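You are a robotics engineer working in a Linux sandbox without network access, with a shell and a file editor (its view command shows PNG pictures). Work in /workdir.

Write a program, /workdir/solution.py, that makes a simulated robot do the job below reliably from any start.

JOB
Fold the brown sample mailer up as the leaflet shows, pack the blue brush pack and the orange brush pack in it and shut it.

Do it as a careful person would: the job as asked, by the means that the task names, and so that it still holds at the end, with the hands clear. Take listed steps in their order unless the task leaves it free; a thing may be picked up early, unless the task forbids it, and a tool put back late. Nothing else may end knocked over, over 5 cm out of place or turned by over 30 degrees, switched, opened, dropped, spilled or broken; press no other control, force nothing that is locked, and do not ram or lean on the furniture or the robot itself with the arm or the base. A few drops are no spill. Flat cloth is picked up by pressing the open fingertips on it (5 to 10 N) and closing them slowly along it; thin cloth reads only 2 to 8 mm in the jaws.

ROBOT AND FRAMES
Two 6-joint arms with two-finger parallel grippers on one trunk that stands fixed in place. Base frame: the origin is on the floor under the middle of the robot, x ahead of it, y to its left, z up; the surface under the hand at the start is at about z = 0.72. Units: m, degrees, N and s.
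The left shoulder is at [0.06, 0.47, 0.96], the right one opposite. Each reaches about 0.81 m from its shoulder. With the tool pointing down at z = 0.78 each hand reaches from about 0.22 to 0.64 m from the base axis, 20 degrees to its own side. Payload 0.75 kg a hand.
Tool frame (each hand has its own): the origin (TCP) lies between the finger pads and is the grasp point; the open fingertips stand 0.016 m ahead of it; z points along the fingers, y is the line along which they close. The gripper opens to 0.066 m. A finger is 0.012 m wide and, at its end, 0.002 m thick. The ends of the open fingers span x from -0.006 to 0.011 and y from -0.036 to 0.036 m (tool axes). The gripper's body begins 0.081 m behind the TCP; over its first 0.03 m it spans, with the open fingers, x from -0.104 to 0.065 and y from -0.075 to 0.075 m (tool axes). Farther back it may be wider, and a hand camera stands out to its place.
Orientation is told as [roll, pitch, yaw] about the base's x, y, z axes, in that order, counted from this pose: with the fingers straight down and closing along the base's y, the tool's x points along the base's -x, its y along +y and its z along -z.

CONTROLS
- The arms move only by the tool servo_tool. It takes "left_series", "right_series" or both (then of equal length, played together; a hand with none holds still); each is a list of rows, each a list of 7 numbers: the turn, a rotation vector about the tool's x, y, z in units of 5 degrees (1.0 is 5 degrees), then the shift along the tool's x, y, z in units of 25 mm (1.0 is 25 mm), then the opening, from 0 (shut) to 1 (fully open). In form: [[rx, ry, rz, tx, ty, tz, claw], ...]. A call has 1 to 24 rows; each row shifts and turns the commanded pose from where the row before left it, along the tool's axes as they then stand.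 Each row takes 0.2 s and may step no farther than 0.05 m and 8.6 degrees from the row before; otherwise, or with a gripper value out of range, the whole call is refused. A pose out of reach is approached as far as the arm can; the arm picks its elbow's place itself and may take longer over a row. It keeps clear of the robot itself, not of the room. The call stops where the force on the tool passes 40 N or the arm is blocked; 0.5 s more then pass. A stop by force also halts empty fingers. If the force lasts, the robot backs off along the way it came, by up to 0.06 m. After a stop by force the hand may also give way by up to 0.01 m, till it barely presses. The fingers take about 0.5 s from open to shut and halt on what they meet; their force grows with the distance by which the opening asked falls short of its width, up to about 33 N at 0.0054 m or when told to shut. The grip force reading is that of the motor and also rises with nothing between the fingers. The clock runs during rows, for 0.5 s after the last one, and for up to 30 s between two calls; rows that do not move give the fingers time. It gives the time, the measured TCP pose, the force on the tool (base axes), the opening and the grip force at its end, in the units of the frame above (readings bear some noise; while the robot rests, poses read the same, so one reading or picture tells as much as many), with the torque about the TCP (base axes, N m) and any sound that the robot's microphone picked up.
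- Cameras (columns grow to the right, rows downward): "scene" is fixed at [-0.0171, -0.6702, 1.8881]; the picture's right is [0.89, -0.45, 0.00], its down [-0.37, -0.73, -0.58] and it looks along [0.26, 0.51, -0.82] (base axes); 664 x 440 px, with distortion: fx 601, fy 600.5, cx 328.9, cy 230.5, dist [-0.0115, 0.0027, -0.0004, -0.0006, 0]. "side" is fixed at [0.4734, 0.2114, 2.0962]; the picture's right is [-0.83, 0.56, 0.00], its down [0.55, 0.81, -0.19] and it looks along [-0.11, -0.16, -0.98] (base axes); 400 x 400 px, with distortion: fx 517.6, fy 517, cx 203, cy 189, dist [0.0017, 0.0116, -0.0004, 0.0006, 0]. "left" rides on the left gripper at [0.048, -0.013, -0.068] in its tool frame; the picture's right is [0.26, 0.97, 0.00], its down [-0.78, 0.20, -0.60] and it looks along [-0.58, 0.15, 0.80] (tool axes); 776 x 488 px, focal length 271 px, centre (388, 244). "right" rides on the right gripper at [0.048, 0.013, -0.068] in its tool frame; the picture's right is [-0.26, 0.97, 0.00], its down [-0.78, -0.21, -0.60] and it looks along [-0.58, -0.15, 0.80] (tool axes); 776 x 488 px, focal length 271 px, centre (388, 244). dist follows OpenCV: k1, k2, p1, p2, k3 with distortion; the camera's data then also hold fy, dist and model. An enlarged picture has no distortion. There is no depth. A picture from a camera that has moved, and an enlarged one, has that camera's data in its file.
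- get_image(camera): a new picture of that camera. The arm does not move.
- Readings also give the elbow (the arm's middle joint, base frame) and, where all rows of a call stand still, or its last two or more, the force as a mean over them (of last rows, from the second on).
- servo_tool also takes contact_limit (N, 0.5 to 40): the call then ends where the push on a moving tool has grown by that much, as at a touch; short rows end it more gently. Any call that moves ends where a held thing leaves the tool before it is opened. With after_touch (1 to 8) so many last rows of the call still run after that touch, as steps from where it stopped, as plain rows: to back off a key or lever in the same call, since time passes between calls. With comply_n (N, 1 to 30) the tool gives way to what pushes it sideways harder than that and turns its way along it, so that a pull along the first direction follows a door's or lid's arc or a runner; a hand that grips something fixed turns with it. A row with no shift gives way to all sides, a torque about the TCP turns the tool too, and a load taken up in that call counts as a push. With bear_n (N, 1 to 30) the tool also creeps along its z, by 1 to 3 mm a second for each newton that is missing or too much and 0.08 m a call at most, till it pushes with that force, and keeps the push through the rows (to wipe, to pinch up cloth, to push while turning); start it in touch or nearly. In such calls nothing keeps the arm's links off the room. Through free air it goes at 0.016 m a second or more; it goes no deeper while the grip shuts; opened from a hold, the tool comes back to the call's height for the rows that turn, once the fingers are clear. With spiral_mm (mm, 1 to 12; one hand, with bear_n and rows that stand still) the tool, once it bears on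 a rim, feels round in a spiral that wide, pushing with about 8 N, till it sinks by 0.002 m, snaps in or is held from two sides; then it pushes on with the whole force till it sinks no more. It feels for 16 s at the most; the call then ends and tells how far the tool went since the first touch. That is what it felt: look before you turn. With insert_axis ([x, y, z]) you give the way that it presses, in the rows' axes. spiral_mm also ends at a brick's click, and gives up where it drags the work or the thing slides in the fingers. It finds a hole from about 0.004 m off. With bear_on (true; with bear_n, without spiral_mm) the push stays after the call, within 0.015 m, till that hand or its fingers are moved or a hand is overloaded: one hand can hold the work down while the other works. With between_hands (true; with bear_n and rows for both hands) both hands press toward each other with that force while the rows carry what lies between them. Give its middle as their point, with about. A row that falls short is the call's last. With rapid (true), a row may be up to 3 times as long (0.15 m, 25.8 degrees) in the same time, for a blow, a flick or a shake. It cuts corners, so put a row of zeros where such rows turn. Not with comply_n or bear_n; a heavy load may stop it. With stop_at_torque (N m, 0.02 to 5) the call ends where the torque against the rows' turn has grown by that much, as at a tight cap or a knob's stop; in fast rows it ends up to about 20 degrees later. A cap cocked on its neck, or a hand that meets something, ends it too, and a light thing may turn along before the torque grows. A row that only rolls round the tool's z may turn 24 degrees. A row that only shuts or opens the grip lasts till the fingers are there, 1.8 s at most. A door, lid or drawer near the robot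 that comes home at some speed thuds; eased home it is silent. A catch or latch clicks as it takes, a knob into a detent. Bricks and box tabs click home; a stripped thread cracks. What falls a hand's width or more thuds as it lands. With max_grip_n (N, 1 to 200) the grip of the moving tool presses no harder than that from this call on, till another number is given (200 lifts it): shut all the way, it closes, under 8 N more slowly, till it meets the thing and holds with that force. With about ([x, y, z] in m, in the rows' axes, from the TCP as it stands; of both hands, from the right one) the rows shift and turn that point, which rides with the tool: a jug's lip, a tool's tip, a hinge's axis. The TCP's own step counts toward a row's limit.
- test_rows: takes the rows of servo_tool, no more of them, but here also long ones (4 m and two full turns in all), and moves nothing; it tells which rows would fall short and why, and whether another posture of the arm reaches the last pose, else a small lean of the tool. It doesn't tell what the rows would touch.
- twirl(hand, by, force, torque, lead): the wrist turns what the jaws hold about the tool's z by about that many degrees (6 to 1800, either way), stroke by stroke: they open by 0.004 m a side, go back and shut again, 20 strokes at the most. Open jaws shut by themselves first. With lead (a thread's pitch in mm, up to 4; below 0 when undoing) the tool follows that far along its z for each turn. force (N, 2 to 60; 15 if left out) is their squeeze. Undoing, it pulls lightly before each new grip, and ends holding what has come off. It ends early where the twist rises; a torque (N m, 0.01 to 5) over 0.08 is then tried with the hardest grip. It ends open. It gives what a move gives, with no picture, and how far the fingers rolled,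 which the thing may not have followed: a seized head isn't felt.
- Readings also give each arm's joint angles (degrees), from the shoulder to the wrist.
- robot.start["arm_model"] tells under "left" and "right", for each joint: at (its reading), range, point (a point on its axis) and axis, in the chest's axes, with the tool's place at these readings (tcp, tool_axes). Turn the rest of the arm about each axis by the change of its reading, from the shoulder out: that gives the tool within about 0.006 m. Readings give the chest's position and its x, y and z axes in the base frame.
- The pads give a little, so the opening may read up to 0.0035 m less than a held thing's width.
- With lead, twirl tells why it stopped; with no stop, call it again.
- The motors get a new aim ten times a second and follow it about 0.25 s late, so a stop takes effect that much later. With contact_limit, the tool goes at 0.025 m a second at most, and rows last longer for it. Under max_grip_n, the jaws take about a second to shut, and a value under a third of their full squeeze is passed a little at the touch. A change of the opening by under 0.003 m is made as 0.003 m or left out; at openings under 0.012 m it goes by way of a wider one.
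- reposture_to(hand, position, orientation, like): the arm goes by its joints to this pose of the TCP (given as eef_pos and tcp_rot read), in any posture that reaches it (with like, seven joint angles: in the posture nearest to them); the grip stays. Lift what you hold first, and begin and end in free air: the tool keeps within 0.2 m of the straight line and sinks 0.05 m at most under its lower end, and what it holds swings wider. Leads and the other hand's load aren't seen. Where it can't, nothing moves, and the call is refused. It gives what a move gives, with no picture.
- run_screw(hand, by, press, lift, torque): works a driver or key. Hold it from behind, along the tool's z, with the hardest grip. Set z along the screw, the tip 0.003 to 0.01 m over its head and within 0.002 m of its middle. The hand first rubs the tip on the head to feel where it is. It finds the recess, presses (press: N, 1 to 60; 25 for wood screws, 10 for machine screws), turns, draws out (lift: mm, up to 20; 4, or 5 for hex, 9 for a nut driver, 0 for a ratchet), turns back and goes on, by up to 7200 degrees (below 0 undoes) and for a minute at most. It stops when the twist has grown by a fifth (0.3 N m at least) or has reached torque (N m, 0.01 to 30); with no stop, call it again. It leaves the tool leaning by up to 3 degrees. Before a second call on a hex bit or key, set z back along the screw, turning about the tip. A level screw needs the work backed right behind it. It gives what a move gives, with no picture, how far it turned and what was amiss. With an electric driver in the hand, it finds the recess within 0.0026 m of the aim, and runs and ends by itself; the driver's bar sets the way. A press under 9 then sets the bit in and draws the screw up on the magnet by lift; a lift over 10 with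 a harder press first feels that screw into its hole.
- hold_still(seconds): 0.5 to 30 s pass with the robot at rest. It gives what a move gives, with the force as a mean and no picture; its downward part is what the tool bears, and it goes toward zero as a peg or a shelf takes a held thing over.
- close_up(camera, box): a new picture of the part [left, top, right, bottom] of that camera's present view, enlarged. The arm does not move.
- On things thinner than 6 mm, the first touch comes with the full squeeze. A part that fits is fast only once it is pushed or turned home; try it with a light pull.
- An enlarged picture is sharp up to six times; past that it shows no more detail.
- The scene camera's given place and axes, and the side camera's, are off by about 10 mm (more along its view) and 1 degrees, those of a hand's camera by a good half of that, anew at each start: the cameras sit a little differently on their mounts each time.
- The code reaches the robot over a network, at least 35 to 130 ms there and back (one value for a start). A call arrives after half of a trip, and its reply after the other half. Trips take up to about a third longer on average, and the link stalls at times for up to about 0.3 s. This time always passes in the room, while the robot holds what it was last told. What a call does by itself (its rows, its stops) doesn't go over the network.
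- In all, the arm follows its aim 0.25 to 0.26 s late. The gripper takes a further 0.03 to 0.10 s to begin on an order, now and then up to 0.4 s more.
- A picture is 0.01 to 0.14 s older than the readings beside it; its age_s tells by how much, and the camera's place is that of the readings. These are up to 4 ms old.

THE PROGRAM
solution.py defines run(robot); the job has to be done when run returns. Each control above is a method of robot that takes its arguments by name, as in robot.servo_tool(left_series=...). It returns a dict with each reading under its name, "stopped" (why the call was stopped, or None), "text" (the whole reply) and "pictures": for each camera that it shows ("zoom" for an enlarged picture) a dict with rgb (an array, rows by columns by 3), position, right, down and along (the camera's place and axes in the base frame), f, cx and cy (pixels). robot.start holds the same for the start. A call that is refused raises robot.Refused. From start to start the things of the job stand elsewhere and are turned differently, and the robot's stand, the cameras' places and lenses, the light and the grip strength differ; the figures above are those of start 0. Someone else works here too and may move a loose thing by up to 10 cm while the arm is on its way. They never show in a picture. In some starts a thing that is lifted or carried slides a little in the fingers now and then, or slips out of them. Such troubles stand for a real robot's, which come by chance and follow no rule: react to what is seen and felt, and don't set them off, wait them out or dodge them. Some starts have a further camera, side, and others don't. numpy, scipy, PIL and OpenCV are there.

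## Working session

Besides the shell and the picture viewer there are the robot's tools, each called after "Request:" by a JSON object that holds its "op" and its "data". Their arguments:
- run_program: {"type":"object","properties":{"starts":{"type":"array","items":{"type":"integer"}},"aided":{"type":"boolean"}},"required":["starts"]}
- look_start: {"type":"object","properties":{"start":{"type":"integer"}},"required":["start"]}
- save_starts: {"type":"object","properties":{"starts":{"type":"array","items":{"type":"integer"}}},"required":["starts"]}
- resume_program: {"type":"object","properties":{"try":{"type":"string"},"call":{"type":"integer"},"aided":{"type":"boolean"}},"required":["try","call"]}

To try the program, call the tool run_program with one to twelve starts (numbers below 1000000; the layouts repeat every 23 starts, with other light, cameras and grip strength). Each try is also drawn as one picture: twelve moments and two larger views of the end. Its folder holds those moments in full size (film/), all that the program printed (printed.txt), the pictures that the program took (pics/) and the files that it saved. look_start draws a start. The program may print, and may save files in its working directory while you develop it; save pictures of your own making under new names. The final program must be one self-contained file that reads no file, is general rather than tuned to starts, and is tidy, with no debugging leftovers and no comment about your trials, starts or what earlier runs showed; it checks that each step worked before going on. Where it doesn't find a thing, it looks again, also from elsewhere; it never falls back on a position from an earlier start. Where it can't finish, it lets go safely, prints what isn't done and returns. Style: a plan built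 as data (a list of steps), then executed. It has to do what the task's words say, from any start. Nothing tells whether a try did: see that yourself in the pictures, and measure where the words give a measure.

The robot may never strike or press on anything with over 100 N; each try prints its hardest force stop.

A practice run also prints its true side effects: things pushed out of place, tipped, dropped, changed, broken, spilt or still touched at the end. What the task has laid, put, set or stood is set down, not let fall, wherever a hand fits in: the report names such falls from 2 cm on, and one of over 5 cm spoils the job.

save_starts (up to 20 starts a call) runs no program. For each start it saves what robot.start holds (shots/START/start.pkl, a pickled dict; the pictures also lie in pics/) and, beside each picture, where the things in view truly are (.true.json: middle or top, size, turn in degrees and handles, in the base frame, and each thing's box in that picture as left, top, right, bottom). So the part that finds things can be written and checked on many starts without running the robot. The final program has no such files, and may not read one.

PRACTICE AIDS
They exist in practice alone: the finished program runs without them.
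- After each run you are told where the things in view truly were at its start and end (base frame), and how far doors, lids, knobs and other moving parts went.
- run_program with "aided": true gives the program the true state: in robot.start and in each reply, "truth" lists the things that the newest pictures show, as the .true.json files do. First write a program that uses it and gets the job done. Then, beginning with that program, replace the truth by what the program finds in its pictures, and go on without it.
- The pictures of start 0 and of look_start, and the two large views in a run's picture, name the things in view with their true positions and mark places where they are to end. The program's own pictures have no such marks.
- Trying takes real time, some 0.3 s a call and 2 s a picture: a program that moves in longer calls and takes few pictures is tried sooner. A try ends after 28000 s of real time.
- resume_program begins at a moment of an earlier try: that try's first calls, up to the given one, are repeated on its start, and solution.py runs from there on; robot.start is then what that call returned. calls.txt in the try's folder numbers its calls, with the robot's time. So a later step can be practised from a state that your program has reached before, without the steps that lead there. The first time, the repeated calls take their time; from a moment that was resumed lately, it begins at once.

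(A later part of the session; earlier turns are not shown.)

```bash
cd /workdir/dev; cat sim.py flatfit.py t3.py; cat lay.json | head -c 3000
```

```text
"""My own rough model of the cell, built from measurements; used to check motions before trying them."""
import sys,time,copy,mujoco
for _f in ('lib0','kin','model'): exec(open(f'/workdir/dev/{_f}.py').read())
from scipy.spatial import ConvexHull
LAY=json.load(open('/workdir/dev/lay.json'))
SIM_KP=np.array([2.7,4.8,4.5,1.5,2.8,0.5]); SIM_SAG=np.array([0,0.2,0.13,0.3,0.3,0]); SIM_PLAY=np.array([0.19,0.45,0.1,0.22,0.27,0.22]); SIM_PL=np.array([0,0.1,0.1,0,0,0])
LONG={'front':'front wall','back':'back wall','lid':'lid','tuck':'tuck flap'}
for n,s in (('L','left'),('R','right')):
    for k,v in dict(fear='front ear',bear='back ear',wing='lid wing',outer='outer wall',top='wall top',inner='inner wall').items(): LONG[k+n]=s+' '+v
HLEN=dict(front=180,back=180,lid=164,tuck=157,fear=58,bear=58,wing=91,outer=106,top=97,inner=97)
EAR='ear'
def V(a): return ' '.join('%.6f'%x for x in np.ravel(a))
def build(lay,mu_t,mu_f,mu_c):
    mesh=[]; 
    def panel(n):
        par,h,ax,o=PANELS[n]; o=np.array(o,float)
        if n.startswith('inner'): o=np.array([p for p in o if abs(p[1])<226]); o[:,1]=np.clip(o[:,1],-224.4,224.4)
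        o=o[ConvexHull(o).vertices]; area=ConvexHull(o).volume*1e-6
        v=np.array([(*p,z) for p in o for z in (-1.35,1.35)])/1000; mesh.append(f'<mesh name="{n}" vertex="{V(v)}"/>')
        g=f'<geom name="{n}" type="mesh" mesh="{n}" mass="{area*0.7}" friction="{mu_c}" rgba=".7 .5 .3 1"/>'
        if n=='front':
            g=''
            for k,o in enumerate(([(-51.5,90),(-113.9,90),(-113.9,11.5),(-105,7),(-51.5,7)],[(-51.5,-90),(-113.9,-90),(-113.9,-11.5),(-105,-7),(-51.5,-7)],[(-51.5,7),(-104.5,7),(-104.5,-7),(-51.5,-7)])):
                v=np.array([(*p,z) for p in o for z in (-1.35,1.35)])/1000; mesh.append(f'<mesh name="front{k}" vertex="{V(v)}"/>'); g+=f'<geom name="front{k}" type="mesh" mesh="front{k}" mass="{ConvexHull(o).volume*0.7e-6}" friction="{mu_c}" rgba=".7 .5 .3 1"/>'
        if n=='floor': g=f'<geom name="floor" type="box" size=".0515 .0933 .00135" mass="{area*0.7}" friction="{mu_c}" rgba=".7 .5 .3 1"/>'
        kids=''.join(panel(m) for m in NAMES if PANELS[m][0]==n)
        if par is None:
            x,y,a=lay['m']; return f'<body name="floor" pos="{x} {y} .72135" euler="0 0 {a}"><freejoint name="floor"/>{g}{kids}</body>'
        k=0.16*(HLEN[n.rstrip('LR')]/106)**0.5
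        return f'<body name="{n}"><joint name="{n}" pos="{h[0]/1000} {h[1]/1000} 0" axis="{ax[0]} {ax[1]} 0" stiffness="{k}" damping="{k*0.03}" armature="4e-5" range="-1.0 {2.8 if n[1:4]==EAR else 2.46}" solreflimit=".005 1" solimplimit=".99 .999 .001"/>{g}{kids}</body>'
    blank=panel('floor')
    for sg,nm in ((1,'p'),(-1,'m')):
        v=[(x,sg*y,z) for z,xs,ys in ((16,(-1,9),(0,2)),(-4,(-9,16),(0,10.6))) for x in xs for y in ys]; mesh.append(f'<mesh name="tip{nm}" vertex="{V(np.array(v)/1000)}"/>')
        v=[(x,sg*y,z) for z,xs,ys in ((-4,(-9,16),(1,10.6)),(-40,(-24,30),(4.4,26)),(-50,(-28,34),(5,26)),(-70,(-28,34),(6.7,26))) for x in xs for y in ys]; mesh.append(f'<mesh name="fin{nm}" vertex="{V(np.array(v)/1000)}"/>')
    arms=''; act=''; eq=''; exc=''
    for h,sg in (('left',1),('right',-1)):
        J=lambda i,ax:f'<joint name="{h}{i}" axis="{ax}" armature="{0.25 if i<3 else 0.04}" solreffriction=".004 1" solimpfriction=".999 .9999 .001" frictionloss="0.1"/>'
        C=f'contype="{2 if sg>0 else 4}" conaffinity="{5 if sg>0 else 3}" friction="{mu_f}" rgba="{".3 .3 .5 1" if sg>0 else ".3 .5 .3 1"}" density="300" priority="1" solref=".004 1" solimp=".99 .998 .001"'
        fing=''.join(f'<body name="{h}f{nm}" gravcomp="1"><joint name="{h}f{nm}" type="slide" axis="0 {s} 0" range="0 .033" armature="0.5" damping="1"/><geom name="{h}.tip{nm}" type="mesh" mesh="tip{nm}" {C}/><geom name="{h}.fin{nm}" type="mesh" mesh="fin{nm}" {C}/></body>' for s,nm in ((1,'p'),(-1,'m')))
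        arms+=f'''<body name="{h}0" pos=".06 {.47*sg} .96" gravcomp="1">{J(0,f"0 0 {-sg}")}<inertial pos="0 0 0" mass=".5" diaginertia=".01 .01 .01"/>
<body gravcomp="1">{J(1,"0 1 0")}<geom name="{h}.upper" type="box" pos="0 0 .15" size=".02 .04 .15" {C}/><body pos=".06 0 .3" gravcomp="1">{J(2,"0 1 0")}<geom name="{h}.fore" type="box" pos="0 0 .1" size=".025 .04 .1" {C}/>
<body pos="0 0 .3" gravcomp="1">{J(3,f"0 0 {-sg}")}<geom name="{h}.fore2" type="box" pos="0 0 -.04" size=".025 .04 .06" {C}/><body gravcomp="1">{J(4,"0 1 0")}<geom name="{h}.wrist" type="box" pos="0 0 .035" size=".03 .04 .04" {C}/>
<body name="{h}" pos="0 0 {HAND}" gravcomp="1">{J(5,f"0 0 {-sg}")}<geom name="{h}.rail" type="box" pos="0 0 -.085" size=".03 .076 .015" {C}/><geom name="{h}.motor" type="box" pos="0 0 -.115" size=".03 .035 .015" {C}/>
<geom name="{h}.cam" type="box" pos=".048 {-sg*0.013} -.0835" size=".018 .014 .012" {C}/><geom name="{h}.mount" type="box" pos="-.067 0 -.108" size=".037 .024 .027" {C}/>{fing}</body></body></body></body></body></body>'''
        for i in range(6): act+=f'<position name="{h}{i}" joint="{h}{i}" kp="{SIM_KP[i]*57.3}" kv="{SIM_KP[i]*57.3*0.08}"/>'
        act+=f'<position name="{h}g" joint="{h}fp" kp="24000" kv="300" forcerange="-66 66"/>'
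        eq+=f'<joint joint1="{h}fp" joint2="{h}fm" solref=".004 1" solimp=".99 .999 .001"/>'; exc+=f'<exclude body1="{h}fp" body2="{h}fm"/>'
    P=S_POINT[:,:2]@ex([0,0,lay['m'][2]])[:2,:2].T+lay['m'][:2]; lo,hi=P[:,0].min()-0.012,P[:,0].max()+0.02
    x,y,a=lay['tray']
    things=f'<body name="tray" pos="{x} {y} .722" euler="0 0 {np.radians(a)}"><freejoint/><geom name="tray" type="box" size=".085 .095 .002" mass=".12" rgba=".15 .15 .15 1"/>'
    things+=''.join(f'<geom name="tray.{i}" type="box" pos="{p}" size="{s}" mass=".005" rgba=".15 .15 .15 1"/>' for i,(p,s) in enumerate((('.083 0 .004','.002 .095 .002'),('-.083 0 .004','.002 .095 .002'),('0 .093 .004','.085 .002 .002'),('0 -.093 .004','.085 .002 .002'))))+'</body>'
    for (x,y,a),n,c in zip(lay['packs'],('blue','orange'),('.2 .3 .8 1','.9 .4 .1 1')): things+=f'<body name="{n}" pos="{x} {y} .733" euler="0 0 {np.radians(a)}"><freejoint/><geom name="{n}" type="box" size=".0675 .019 .009" mass=".03" rgba="{c}"/></body>'
    return f'''<mujoco><compiler angle="radian" autolimits="true"/><option timestep="0.002" integrator="implicitfast" cone="elliptic" impratio="10" iterations="30" noslip_iterations="3" tolerance="1e-7"><flag multiccd="enable"/></option>
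<default><geom solref=".006 1" solimp=".95 .99 .001" friction="{mu_c}"/></default><asset>{"".join(mesh)}</asset><worldbody>
<geom name="table" type="plane" pos="{lo+.4} .1 .72" size=".4 .8 .002" friction="{mu_t}" rgba=".75 .75 .75 1"/><geom name="platform" type="box" pos="0.04 0 .70" size=".12 .6 .133" rgba=".4 .4 .4 1"/>
<geom name="leaflet" type="box" pos="{hi+.045} .15 .865" euler="0 .3 0" size=".002 .25 .15" rgba="1 1 .9 1"/>{blank}{things}{arms}</worldbody><actuator>{act}</actuator><equality>{eq}</equality><contact>{exc}</contact></mujoco>'''
class Robot:
    class Refused(Exception): pass
    def __init__(s,n,err=0,seed=0,mu_t=0.5,mu_f=0.7,mu_c=0.5):
        s.m=m=mujoco.MjModel.from_xml_string(build(LAY[n],mu_t,mu_f,mu_c)); s.d=d=mujoco.MjData(m); rng=np.random.default_rng(seed)
        s.hq=np.array([m.joint(k).qposadr[0] for k in HINGES]); s.set=np.zeros(len(HINGES)); s.latched=set()
        s.qi={h:np.array([m.joint(h+str(i)).qposadr[0] for i in range(6)]) for h in ('left','right')}; s.vi={h:np.array([m.joint(h+str(i)).dofadr[0] for i in range(6)]) for h in s.qi}
        s.ai={h:m.actuator(h+'0').id for h in s.qi}; s.bias={h:rng.normal(0,1,6)*err*np.array([.08,.08,.08,.2,.2,.4]) for h in s.qi}
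        s.cmd={'left':(np.array([.33,.12,1.04]),R0),'right':(np.array([.39,-.25,1.04]),R0)}; s.aim={}; s.now={}; s.claw={}; s.jaw={}; s.hits={}; s.label=''; s.calls=0; s.frames=[]
        for h in s.qi:
            s.aim[h]=ik(h,*s.cmd[h]); s.now[h]=s.aim[h].copy(); d.qpos[s.qi[h]]=np.radians(s.aim[h]+s.bias[h]); s.claw[h]=1; s.jaw[h]=0.033
            for k in 'pm': d.qpos[m.joint(h+'f'+k).qposadr[0]]=0.033
        s.gname=[m.geom(i).name.replace('front0','front').replace('front1','front').replace('front2','front') for i in range(m.ngeom)]; s.maxgrip={h:200 for h in s.qi}
        s.wait(0.5); d.time=0; s.start=s.reply(None)
    def state(s): return copy.deepcopy(({k:v for k,v in s.__dict__.items() if k not in('m','d','frames','start')},s.d.qpos.copy(),s.d.qvel.copy(),s.d.time))
    def restore(s,st): s.__dict__.update(copy.deepcopy(st[0])); s.d.qpos[:]=st[1]; s.d.qvel[:]=st[2]; s.d.time=st[3]; s.wait(0.1); s.start=s.reply(None)
    def wait(s,T):
        m,d=s.m,s.d
        for _ in range(int(round(T/0.1))):
            ff={}
            for h in s.qi:
                g=gravity(h,s.now[h]); ff[h]=SIM_SAG*g+np.array([0,0.15,-0.1,0,0,0])+s.bias[h]; m.dof_frictionloss[s.vi[h]]=SIM_KP*(SIM_PLAY+SIM_PL*abs(g))
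                F=2*min(33,s.maxgrip[h]); m.actuator_forcerange[s.ai[h]+6]=(-F,66)
            for k in range(5):
                for h in s.qi:
                    s.now[h]+=(s.aim[h]-s.now[h])*0.16; d.ctrl[s.ai[h]:s.ai[h]+6]=np.radians(s.now[h]+ff[h])
                    v=0.0013 if s.maxgrip[h]>100 else 0.0006
                    s.jaw[h]+=np.clip((s.claw[h]*0.033 if s.claw[h]>0.001 else -0.003)-s.jaw[h],-v,v); d.ctrl[s.ai[h]+6]=s.jaw[h]
                th=np.degrees(d.qpos[s.hq]); e=th-s.set
                up=0.53*th-4; dn=th+np.maximum(8,0.3*s.set+8)
                s.set=np.where(e>0,np.maximum(s.set,up),np.minimum(s.set,dn)); s.set+=np.where(e>0,np.maximum(0.6*th-s.set,0),0)*0.02/2
                for n in 'LR':
                    i=[HINGES.index(k+n) for k in ('outer','top','inner')]
                    if n not in s.latched and th[i[0]]>84 and th[i].sum()>268 and th[i[1:]].sum()>176: s.latched.add(n); s.sound='click'
                    if n in s.latched: s.set[i]=(92,92,92)
                m.qpos_spring[s.hq]=np.radians(s.set); mujoco.mj_step(m,d,10)
            s.scan()
    def scan(s):
        f=np.zeros(6); s.F={h:np.zeros(3) for h in s.qi}; tot={}
        for i,(a,b) in enumerate(s.d.contact.geom):
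            A,B=s.gname[a],s.gname[b]; arm=[x.split('.')[0] in s.qi for x in (A,B)]
            if not any(arm) and not any(x.startswith(('tray','leaflet','platform')) for x in (A,B)): continue
            mujoco.mj_contactForce(s.m,s.d,i,f); F=s.d.contact.frame[i].reshape(3,3).T@f[:3]
            if arm[0]: s.F[A.split('.')[0]]-=F
            if arm[1]: s.F[B.split('.')[0]]+=F
            if not any(arm) and {A.split('.')[0],B.split('.')[0]}<={'tray','table','blue','orange'}: continue
            k=tuple(x for x in ((A,B) if arm[0] else (B,A))); tot[k]=tot.get(k,0)+f[0]
        for k,v in tot.items(): s.hits[k]=max(s.hits.get(k,0),v)
        s.touch=tot
    def report(s):
        t=' '.join('%s>%s:%.0f'%(a.replace('left','L').replace('right','R'),b,v) for (a,b),v in s.hits.items() if v>0.15); s.hits={}; return t
    def truth(s):
        d=s.d; out=[]
        for n,nm,off in (('floor','brown sample mailer',-90),('blue','blue brush pack',0),('orange','orange brush pack',0),('tray','black sample tray',0)):
            b=d.body(n); R=b.xmat.reshape(3,3); out.append(dict(name=nm,centre=b.xpos.tolist(),yaw=np.degrees(np.arctan2(R[1,0],R[0,0]))+off,tilt=np.degrees(np.arccos(min(1,R[2,2])))))
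        return out+[dict(name='brown sample mailer '+LONG[n],now=a) for n,a in zip(HINGES,np.degrees(d.qpos[s.hq]))]
    def reply(s,stop):
        r=dict(stopped=stop,text='stopped: '+stop if stop else '',clock=s.d.time,truth=s.truth(),pictures={}); r['text']+=s.__dict__.pop('sound',''); s.calls+=1
        if not r['text']: r['text']='clock'
        for h in s.qi:
            q=np.degrees(s.d.qpos[s.qi[h]])-s.bias[h]; p,R=fk(h,q)
            r.update({h+'_eef_pos':p.tolist(),h+'_tcp_rot':R2rpy(R).tolist(),h+'_wrist_force':s.F[h].tolist(),h+'_wrist_torque':[0,0,0],h+'_grip_width':max(0,2*s.d.qpos[s.m.joint(h+'fp').qposadr[0]]),h+'_gripper_force':max(0,-s.d.actuator_force[s.ai[h]+6]/2),h+'_joint angles':[*q[:2],0,*q[2:]]})
        return r
    def solve(s,h,p,R,like=None):
        q=ik(h,p,R,(s.aim[h][4] if like is None else like[5])<0)
        if q is None: raise RuntimeError(h+' out of reach')
        if abs(q[4])<5 or (q<[-175,-104,2,-175,-105,-175]).any() or (q>[175,70,178,175,126,175]).any(): raise RuntimeError(f'{h} joint limit {q.round()}')
        return q
    def servo_tool(s,left_series=None,right_series=None,max_grip_n=None,**kw):
        ser={h:v for h,v in (('left',left_series),('right',right_series)) if v}; n=len(next(iter(ser.values()))); assert n<=24 and not kw,kw
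        for h in ser:
            if max_grip_n: s.maxgrip[h]=max_grip_n
        for i in range(n):
            to={}; T=2; dc=False
            for h,v in ser.items():
                r=np.array(v[i]); p,R=s.cmd[h]
                if np.linalg.norm(r[:3])*5>8.6 or np.linalg.norm(r[3:6])>2 or not 0<=r[6]<=1: raise s.Refused(f'row {r}')
                s.cmd[h]=(p+R@r[3:6]*0.025,R@ex(np.radians(r[:3]*5))); to[h]=(s.aim[h],s.solve(h,*s.cmd[h])); T=max(T,int(np.ceil(abs(to[h][1]-to[h][0]).max()/9)))
                if abs(to[h][1]-to[h][0]).max()>40: raise RuntimeError(f'{h} joint jump {to[h]}')
                if not r[:6].any() and abs(r[6]-s.claw[h])>0.05: T=max(T,12 if s.maxgrip[h]<100 else 6)
                s.claw[h]=r[6]
            for k in range(T):
                for h,(a,b) in to.items(): s.aim[h]=a+(b-a)*(k+1)/T
                s.wait(0.1)
                big=max(np.linalg.norm(s.F[h]) for h in ser)>40; over=big and getattr(s,'big',False); s.big=big
                if over:
                    for h in ser: s.aim[h]=np.degrees(s.d.qpos[s.qi[h]])-s.bias[h]; s.cmd[h]=fk(h,s.aim[h])
                    s.wait(0.5); return s.reply('force')
        s.wait(0.5); return s.reply(None)
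    def reposture_to(s,hand,position,orientation,like=None):
        s.cmd[hand]=(np.array(position),rpy2R(orientation)); a,b=s.aim[hand],s.solve(hand,*s.cmd[hand],like); T=int(abs(b-a).max()/6)+3
        for k in range(T): s.aim[hand]=a+(b-a)*(k+1)/T; s.wait(0.1)
        s.wait(0.5); return s.reply(None)
    def hold_still(s,seconds): s.wait(seconds); return s.reply(None)
    def faces(s):
        m,d=s.m,s.d; out=[]
        for i in range(m.ngeom):
            if m.geom_type[i]==7: k=m.geom_dataid[i]; v=m.mesh_vert[m.mesh_vertadr[k]:m.mesh_vertadr[k]+m.mesh_vertnum[k]]
            else: v=np.array([(x,y,z) for x in(-1,1) for y in(-1,1) for z in(-1,1)])*m.geom_size[i]-[0,0,.002*(m.geom_type[i]==0)]
            out.append((s.gname[i],v@d.geom_xmat[i].reshape(3,3).T+d.geom_xpos[i],m.geom_rgba[i,:3]))
        return out
    def view(s,tag,az=200,el=35,half=0.2,at=(0,0,60),size=380):
        R=s.d.body('floor').xmat.reshape(3,3); M=ex([0,0,np.arctan2(R[1,0],R[0,0])]); c=s.d.body('floor').xpos+M@np.array(at)/1000
        az,el=np.radians([az,el]); e=M@np.array([np.cos(az)*np.cos(el),np.sin(az)*np.cos(el),np.sin(el)]); u=M@np.array([-np.sin(az),np.cos(az),0]); w=np.cross(e,u)
        im=np.full((size,size,3),255,np.uint8); zb=np.full((size,size),-9.); Y,X=np.mgrid[:size,:size]; k=size/2/half
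        for n,v,col in s.faces():
            if n in('platform','leaflet') and el<1 or n.endswith('upper'): continue
            q=np.stack([(v-c)@u*k+size/2,-(v-c)@w*k+size/2,(v-c)@e],1); H=ConvexHull(v)
            for eq in np.unique(H.equations.round(5),axis=0):
                if eq[:3]@e<=0.01: continue
                p=q[abs(v@eq[:3]+eq[3])<3e-5]
                if len(p)<3: continue
                poly=cv2.convexHull(np.round(p[:,:2]*16).astype(np.int32)); mk=np.zeros((size,size),np.uint8); cv2.fillConvexPoly(mk,poly,1,shift=4); cv2.polylines(mk,[poly],True,2,1,shift=4)
                nu,nw,ne=eq[:3]@u,eq[:3]@w,eq[:3]@e; i=np.nonzero(mk); z=np.clip(p[0,2]-((X[i]-p[0,0])*nu-(Y[i]-p[0,1])*nw)/k/ne,p[:,2].min(),p[:,2].max()); ok=z>zb[i]; j=(i[0][ok],i[1][ok])
                zb[j]=z[ok]; im[j]=np.clip(col*255*(0.8+0.4*eq[:3]@unit([-.4,.3,.85])),0,255)*np.where(mk[j]==2,0.6,1)[:,None]
        cv2.putText(im,tag,(3,14),0,0.45,(200,0,0),1); s.frames.append(im)
    def sheet(s,cols=4):
        f=s.frames+[s.frames[0]*0]*(-len(s.frames)%cols)
        Image.fromarray(np.vstack([np.hstack(f[i:i+cols]) for i in range(0,len(f),cols)])).save('/workdir/pics/m.png')
if __name__=='__main__':
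    r=Robot(12); t=time.time(); r.wait(5); print(time.time()-t,r.d.ncon,r.report()); r.view('a',half=.4); r.view('b',az=180,el=89,half=.4); r.sheet(2)
from scipy.optimize import least_squares
def camR(pic): return np.stack([pic['right'],pic['down'],pic['along']],1)
def pj(pic,Rc,pc,P):
    d=(P-pc)@Rc; z=np.maximum(d[...,2],1e-3)
    return np.stack([pic['cx']+pic['f']*d[...,0]/z,pic['cy']+pic['f']*d[...,1]/z],-1)
def fit_cam(pic,M,c,ang={},x0=None,widths=(30,16,8,4,3),draw=None):
    """camera pose (world) from a known mailer state"""
    Rs,ts=panel_frames(ang); Rc0=camR(pic); pc0=np.array(pic['position']); x=np.zeros(6) if x0 is None else x0.copy()
    g=cv2.GaussianBlur(pic['rgb'].astype(np.float32),(0,0),0.7); H,Wd=g.shape[:2]
    ch=g[...,0]-1.25*g[...,2]
    lvl=np.percentile(ch[ch>12],50) if (ch>12).sum()>100 else 40
    pose=lambda x:(ex(x[:3])@Rc0,pc0+x[3:])
    for w in widths:
        Rc,pc=pose(x); eye=(pc-c)@M
        Rn=Rs[S_PANEL]; mid=np.einsum('nij,nj->ni',Rn,S_POINT)+ts[S_PANEL]
        side=np.sign(((eye-mid)*Rn[:,:,2]).sum(1)); P=mid+Rn[:,:,2]*side[:,None]*THICK/2
        D=np.einsum('nij,nj->ni',Rn,S_DIR); O=np.einsum('nij,nj->ni',Rn,S_OUT)
        ok=(S_HINGE<0)&~hidden(P,eye,Rs,ts,S_PANEL)
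        ok&=~hidden(P+O*0.003+(P+O*0.003-eye)*3,eye,Rs,ts,S_PANEL)|(S_PANEL==0)
        Pw=P@M.T+c; uv=pj(pic,Rc,pc,Pw); d=pj(pic,Rc,pc,Pw+D@M.T*0.001)-uv; d/=np.linalg.norm(d,axis=1)[:,None]+1e-9
        n=np.stack([d[:,1],-d[:,0]],1); n*=np.sign(((pj(pic,Rc,pc,Pw+O@M.T*0.001)-uv)*n).sum(1))[:,None]
        ok&=((Pw-pc)@Rc[:,2]>0.02)&(uv>3).all(1)&(uv<[Wd-4,H-4]).all(1)
        Pw,uv,n,d=Pw[ok],uv[ok],n[ok],d[ok]
        t=np.arange(-w-3,w+3.1,0.5); Q=uv[:,None,None]+t[None,:,None,None]*n[:,None,None]+np.array([-1.5,0,1.5])[None,None,:,None]*d[:,None,None]
        Q=Q.reshape(len(uv),-1,2).astype(np.float32)
        pr=cv2.remap(ch,Q[...,0],Q[...,1],cv2.INTER_LINEAR,borderMode=cv2.BORDER_REPLICATE).reshape(len(uv),-1,3).mean(2)/lvl
        gr=-gaussian_filter1d(pr,1.5,axis=1,order=1)[:,6:-6]*5; tt=t[6:-6]
        i=np.argmax(gr*np.exp(-.5*(tt/w)**2),1); k=np.arange(len(i)); s=gr[k,i]
        im,ip=np.maximum(i-1,0),np.minimum(i+1,len(tt)-1); sub=np.clip(.5*(gr[k,im]-gr[k,ip])/(gr[k,im]-2*s+gr[k,ip]-1e-9),-1,1)*.5
        good=s>0.35
        if w>6:
            far=uv+n*(tt[i]+9)[:,None]; v=cv2.remap(g[...,2],far[:,None,0].astype(np.float32),far[:,None,1].astype(np.float32),cv2.INTER_LINEAR)[:,0]
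            good&=v>0.8*np.median(g[...,2][ch>0.7*lvl])
        tg=(uv+n*(tt[i]+sub)[:,None])[good]; Pg,ng=Pw[good],n[good]
        f=lambda x:np.r_[((pj(pic,*pose(x),Pg)-tg)*ng).sum(1),x[:3]/0.1,x[3:]/0.02]
        r=least_squares(f,x,loss='cauchy',f_scale=max(w/6,0.5),x_scale=[.01]*3+[.002]*3); x=r.x
    res=r.fun[:-6]; cov=np.linalg.inv(r.jac.T@r.jac)
    if draw is not None:
        im=pic['rgb'].copy()
        for u in pj(pic,*pose(x),Pw): cv2.circle(im,tuple(np.round(u).astype(int)),1,(0,255,0),-1)
        draw.append(im)
    return x,dict(n=int((abs(res)<1).sum()),tot=len(Pw),rms=float(np.median(abs(res))),cov=cov,pose=pose(x))
for f in ('lib0','kin','model','flatfit'): exec(open(f'/workdir/dev/{f}.py').read())
import glob
out,MT=pickle.load(open('cal.pkl','rb')); CAL={}; ims=[]
for (s,h),O in out.items():
    for o in O: o['L']=np.linalg.cholesky(np.linalg.inv(o['cov']*0.5+np.diag([0.001]*3+[0.0003]*3)**2)).T
    def err(x,o):
        p,R=fk(h,o['q']+x[:6]); return np.r_[rv(R@ex(x[6:9])@MT[h][1]@o['Rc'].T),p+R@(MT[h][0]+x[9:12])-o['pc']]
    f=lambda x:np.r_[np.concatenate([o['L']@err(x,o) for o in O]),x[:6]/3,x[6:9]/0.01,x[9:12]/0.008]
    x=least_squares(f,np.zeros(12),loss='cauchy',f_scale=2,x_scale=[1]*6+[.01]*3+[.003]*3).x; CAL[s,h]=x
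    fs=sorted(glob.glob(f'/workdir/runs/010_start{s}/pics/*_{h}.png'))[1:]
    im=np.median([np.asarray(Image.open(f).convert('RGB')) for f in fs],0).astype(np.uint8)
    pic=dict(f=271.1,cx=388.,cy=244.); Rc=ex(x[6:9])@MT[h][1]; pc=MT[h][0]+x[9:12]
    row=[]
    for sg in (-1,1):
        X,Z=np.meshgrid(np.arange(0.025,-0.025,-0.000125),np.arange(0.025,-0.025,-0.000125))
        uv=pj(pic,Rc,pc,np.stack([X,sg*0.033+0*X,Z],-1)).astype(np.float32); o=cv2.remap(im,uv[...,0],uv[...,1],cv2.INTER_CUBIC); o=(255*(o/255.)**.6).astype(np.uint8)
        for k in range(0,400,40): o[k,::5]=(0,255,0); o[::5,k]=(0,255,0)
        o[200,::2]=(255,0,0);o[::2,200]=(255,0,0); row.append(o)
    ims.append(np.vstack(row))
Image.fromarray(np.hstack(ims)).save('/workdir/pics/m.png'); pickle.dump(CAL,open('CAL.pkl','wb'))
print(MT)
[{"m": [0.3343567670909261, 0.0859154549872113, 0.48726789666358034], "tray": [0.393, -0.306, -32.0], "packs": [[0.359, -0.284, 58.0], [0.427, -0.327, 58.0]]}, {"m": [0.4101032802711458, 0.24806186761807053, -0.21891484285472027], "tray": [0.505, -0.104, -76.0], "packs": [[0.495, -0.065, 14.0], [0.515, -0.143, 14.0]]}, {"m": [0.3482082120173568, 0.2921126886862549, -0.3831108566182039], "tray": [0.425, -0.1045, -100.0], "packs": [[0.432, -0.065, -10.0], [0.418, -0.144, -10.0]]}, {"m": [0.32438859300609585, 0.26674815759780274, 0.00713124260411747], "tray": [0.387, -0.138, 150.0], "packs": [[0.422, -0.158, -120.0], [0.352, -0.118, -120.0]]}, {"m": [0.4320538916559032, 0.18755957139392257, 0.37781187417999007], "tray": [0.5635, -0.263, 33.0], "packs": [[0.53, -0.285, 123.0], [0.597, -0.241, 123.0]]}, {"m": [0.3211794903971256, 0.13230303027086573, -0.2958094526822397], "tray": [0.441, -0.158, 54.0], "packs": [[0.418, -0.19, 144.0], [0.465, -0.126, 144.0]]}, {"m": [0.3522746530691511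, 0.16603297504677011, -0.6307368243170821], "tray": [0.376, -0.20850000000000002, -161.0], "packs": [[0.414, -0.196, -71.0], [0.338, -0.221, -71.0]]}, {"m": [0.34395089160184356, 0.20981043297544832, -0.18654305447650105], "tray": [0.437, -0.223, -28.0], "packs": [[0.402, -0.204, 62.0], [0.473, -0.242, 62.0]]}, {"m": [0.4640760757203339, 0.2676123879123021, 0.29377298827845205], "tray": [0.52, -0.064, -182.0], "packs": [[0.56, -0.065, -92.0], [0.48, -0.063, -92.0]]}, {"m": [0.39675199606482886, 0.22792876606799065, -0.06541884809829654], "tray": [0.507, -0.12, -221.0], "packs": [[0.537, -0.146, -131.0], [0.477, -0.094, -131.0]]}, {"m": [0.3418236538705962, 0.15464059397072316, 0.14029681634083288], "tray": [0.42100000000000004, -0.265, -11.0], "packs": [[0.382, -0.258, 79.0], [0.46, -0.272, 79.0]]}, {"m": [0.3217697024293444, 0.20674098855230327, -0.23455944194085135], "tray": [0.4, -0.145, 81.0], "packs": [[0.394, -0.184, 171.0], [0.406, -0.105, 171.0]]}, {"m": [0.3589610351796151, 0.10063152607803356, 0.5399412743416311], "tray": [0.435, -0.242, -160.0], "packs": [[0.473, -0.228, -70.0], [0.398, -0.256, -70.0]]}, {"m": [0.3820049423653123, 0.16470824691796984, 0.45482675636418024], "tray": [0.454, -0.236, -33.0], "packs": [[0.421, -0.214, 57.0], [0.488, -0.257, 57.0]]}, {"m": [0.40810744568280316, 0.19263940726460943, 0.02445343094912488], "tray": [0.565, -0.184, -257.0], "packs": [[0.574, -0.223, -167.0], [0.556, -0.145, -167.0]]}, {"m": [0.3731943853297828, 0.2808034680545716, -0.06167414043125077], "tray": [0.488, -0.126, 68.0], "packs": [[0.473, -0.163, 158.0], [0.503, -0.089, 158.0]]}, {"m": [0.33930803339880705, 0.1369666854556224, 0.2801814840001705], "tray": [0.405, -0.25, 143.0], "packs": [[0.437, -0.273, -127.0], [0.373, -0.226, -127.0]]}, {"m": [0.44176899302848316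, 0.205225891381328, 0.31741611155621124], "tray": [0.5685, -0.16599999999999998, 30.0], "packs": [[0.534, -0.186, 120.0], [0.603, -0.146, 120.0]]}, {"m": [0.36376589626420097, 0.23493894426011444
```

View /workdir/start0/pics/000_scene.png

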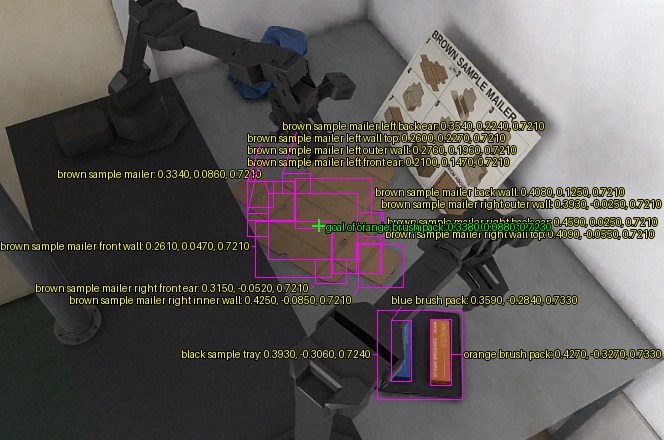

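```bash
cd /workdir; ls runs/038_start12 runs/038_start12/*/ | head -60; cat runs/038_start12/printed.txt | cut -c1-200 | head -120
```

```text
runs/038_start12:
calls.txt
film
film.png
pics
printed.txt
solution.py
st10.pkl
st3.pkl
st4.pkl
st5.pkl
st6.pkl
st7.pkl
st8.pkl
st9.pkl
v01_s2.jpg
v02_s3.jpg
v03_s4.jpg
v04_s5.jpg
v05_s6.jpg
v06_s7.jpg
v07_s8.jpg
v08_s9.jpg

runs/038_start12/film/:
00_22s.png
01_41s.png
02_63s.png
03_79s.png
04_96s.png
05_117s.png
06_148s.png
07_180s.png
08_213s.png
09_261s.png
10_336s.png
11_387s.png

runs/038_start12/pics/:
058_scene.json
058_scene.png
059_zoom.json
059_zoom.png
120_zoom.json
120_zoom.png
132_zoom.json
132_zoom.png
144_zoom.json
144_zoom.png
156_zoom.json
156_zoom.png
168_zoom.json
168_zoom.png
177_zoom.json
177_zoom.png
188_zoom.json
188_zoom.png
== 2 front_wall 23.2 12
pressed [ 3.1 -0.6  3.8] [-57.9  -0.8   1.1] l[-79  -1   2] F[ 0 -1 13] w61  |m [0 0] 0 t0 
bite [ 1.7 -0.2  4. ] [-53.3  -0.1   1.5] l[-77   0   3] F[ 3 -2 16] w55  |m [-1  0] 0 t0 
  ! stopped in row 7 (left hand): the held thing left the tool; the commanded pose is now the measured one
rolled [-17.8   4.4  16.1] [-17.8   4.4  16.1] l[-69   4  16] F[-3  2  2] w0 front=19 |m [-6  3] -1 t0 
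let go l[-51   0  60] F[0 0 0] w66  |m [-6  3] -1 t0 
under l[-87  45  12] F[0 1 2] w66  |m [2 3] 0 t0 
pinched l[-55  45  46] F[2 0 0] w2 front=79 |m [3 3] -1 t0 
carried to [ 0.335  0.18  -2.   ] l[-54  42  47] F[ 3 -3  1] w2 front=80 |m [ 4 -1] -2 t0 
over l[-16  43  33] F[-2  0  9] w2 front=139 fearL=-5 fearR=-5 |m [-1  4] -1 t0 
off l[-55  45  47] F[ 3 -1 -1] w40 front=81 fearL=-1 fearR=-1 |m [-1  2] -1 t0 
== 3 back_wall 96.2 42
pressed [ 0.5 -2.4  4.2] [ 0.7 53.1  1.6] l[ 81 115   3] F[ 0 -1 15] w56  |m [1 1] 0 t0 
bite [-0.4 -1.7  4.2] [-0.6 46.6  1.8] l[ 80 112   3] F[-1 -2 14] w48  |m [1 1] 0 t0 
rolled [0.9 0.5 5.4] [ 0.8 29.9 38.3] l[ 81 105  22] F[-2  2 11] w44 bearL=52 |m [1 1] 0 t0 
let go l[80 86 57] F[-1  2 -1] w66 bearL=23 |m [1 1] 0 t0 
before l[ 98 136  34] F[ 1 -1  1] w66  |m [0 0] 0 t0 
ear gripped l[97 97 16] F[-3  0  2] w2 bearL=46 |m [0 0] 0 t0 
roll l[ 41 105  52] F[-1 -3  6] w6 back=88 bearL=0 outerR=-2 |m [-8  1] 2 t0 
rest l[ 69 104  45] F[ 2  0 -1] w40 back=43 bearL=16 outerR=-1 |m [-5  1] 1 t0 
wall gripped l[90 81 40] F[-3  2  4] w2 back=42 bearL=2 |m [0 0] 0 t0 
roll l[26 81 50] F[1 0 4] w2 back=121 bearL=0 |m [1 0] 0 t0 
open l[ 3 85 39] F[1 0 1] w50 back=120 bearL=3 |m [-2  0] 1 t0 
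push l[-2 85 25] F[1 1 9] w50 back=136 bearL=-1 bearR=-2 |m [-2  0] 1 t0 
pressed l[-4 85 23] F[ 5  1 12] w50 front=79 back=140 bearL=-9 bearR=-8 |m [-2 -1] 1 t0 
  ! stopped in row 1 (left hand): the held thing left the tool; the commanded pose is now the measured one
off l[39 85 51] F[-3  0  1] w50 back=82 bearL=-2 bearR=-1 |m [-10  -1] 3 t0 
done l[ 57 157 174] F[ 1  0 -2] w50  |m [-10  -1] 3 t0 
== 4 to_place3 213.0 90
front gripped l[-59  46  45] F[-1  2  1] w2 front=78 back=81 |m [0 0] 0 t0 
carried to [0.34 0.12 0.  ] l[-55  47  45] F[-1  3  2] w2 front=88 back=79 |m [-3  1] 0 t0 
== 5 ear right back 235.7 101
   steer 20 False [15, 16, 17, 18, 18, 17, 16, 14, 9, 7, 12, 15, 17, 17] (48,-94,-151) (48,-94,-167) (48,-94,179) (48,-94,-167) (48,-94,179)
start r[  76 -119   45] F[-2 -3  1] w0  |m [ 0 -1] 0 t0 
ear in r[ 74 -74  51] F[  6 -22   7] w0 back=105 lid=-8 outerL=2 bearR=26 wingR=20 outerR=-5 topR=4 |m [11 15] 10 t1 
ear done r[  22 -144  128] F[ 2  2 -1] w0 front=90 back=82 lid=-1 outerL=1 bearR=10 wingR=6 outerR=-2 topR=1 |m [-7  1] -2 t0 
== 6 ear right front 269.7 111
   steer 17 True [15, 15, 15, 15, 19, 20, 21, 20, 13, 9, 17, 21, 20, 20] (56,-72,156) (56,-72,156) (48,-78,-176) (48,-78,169) (48,-78,-176)
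start r[ -65 -130   21] F[-1 -2  2] w0 outerR=0 |m [ 1 -1] 0 t0 
ear in r[-24 -62  23] F[-1 -4  3] w0 front=88 fearR=156 |m [5 0] 2 t0 
ear done r[  -8 -149  108] F[ 1  1 -3] w0 fearR=91 |m [5 0] 2 t0 
== 7 swap right 301.5 121
front gripped r[-58 -45  45] F[ 0 -3  2] w2 front=81 back=81 |m [0 1] 0 t0 
== 8 ear left back 324.6 132
   steer 13 False [14, 16, 17, 17, 16, 16, 16, 14, 12, 9, 14, 15, 21, 19] (48,63,129) (48,78,148) (48,94,-179) (48,110,-160) (48,110,-160)
start l[ 69 128  20] F[2 0 1] w0 front=88 back=79 |m [ 0 -1] 0 t0 
ear in l[23 62 21] F[-2  2  2] w0 back=75 bearL=137 |m [ 0 -1] 0 t0 
ear done l[  4 146 107] F[ 1  0 -2] w0 bearL=79 |m [ 0 -1] 0 t0 
== 9 ear left front 352.7 140
   steer 16 True [19, 27, 23, 24, 26, 23, 14, 12, 14, 9, 15, 13, 19, 26] (48,78,-32) (48,94,-50) (48,94,-77) (56,86,-70) (48,94,-77)
start l[-68 130  20] F[-2  0  2] w0  |m [0 0] 0 t0 
ear in l[-29  61  22] F[-1  1  2] w0 fearL=146 |m [1 0] -1 t0 
ear done l[-18 149 110] F[ 3 -1 -1] w0 fearL=84 |m [1 0] -1 t0 
```

```bash
cd /workdir/dev; cat mont.py; python3 mont.py 2 700 ../runs/038_start12/v05_s6.jpg ../runs/038_start12/v06_s7.jpg ../runs/038_start12/v07_s8.jpg ../runs/038_start12/v08_s9.jpg; ls ../pics | head -50; cat ../runs/038_start12/calls.txt | tail -30 | cut -c1-150
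```

```text
import sys,glob
from PIL import Image, ImageDraw
import numpy as np
def mont(files,out,cols=3,w=520):
    ims=[]
    for f in files:
        im=Image.open(f).convert('RGB'); h=int(w*488/776); s=min(w/im.width,h/im.height)
        c=Image.new('RGB',(w,h)); c.paste(im.resize((int(im.width*s),int(im.height*s)),Image.LANCZOS),(0,0)); ImageDraw.Draw(c).text((3,3),f.split('/')[-1],fill=(255,255,0)); ims.append(np.asarray(c))
    while len(ims)%cols: ims.append(ims[0]*0)
    Image.fromarray(np.vstack([np.hstack(ims[i:i+cols]) for i in range(0,len(ims),cols)])).save(out)
if __name__=='__main__':
    mont(sys.argv[3:],'/workdir/pics/m.png',int(sys.argv[1]),int(sys.argv[2]))
m.png
m_left.png
m_scene.png
120 301.5 s servo_tool
121 301.6 s close_up
122 303.2 s servo_tool
123 305.7 s servo_tool
124 308.8 s servo_tool
125 312.0 s servo_tool
126 314.9 s reposture_to
127 318.4 s servo_tool
128 320.4 s servo_tool
129 321.9 s servo_tool
130 323.3 s servo_tool
131 324.6 s servo_tool
132 324.7 s close_up
133 335.8 s servo_tool
134 338.0 s servo_tool
135 343.7 s servo_tool
136 344.9 s servo_tool
137 348.6 s hold_still
138 350.4 s servo_tool
139 352.7 s servo_tool
140 352.9 s close_up
141 363.0 s servo_tool
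142 368.0 s reposture_to
143 371.2 s servo_tool
144 373.5 s servo_tool
145 379.0 s servo_tool
146 382.6 s hold_still
147 384.7 s servo_tool
148 386.9 s servo_tool
149 387.0 s close_up
```

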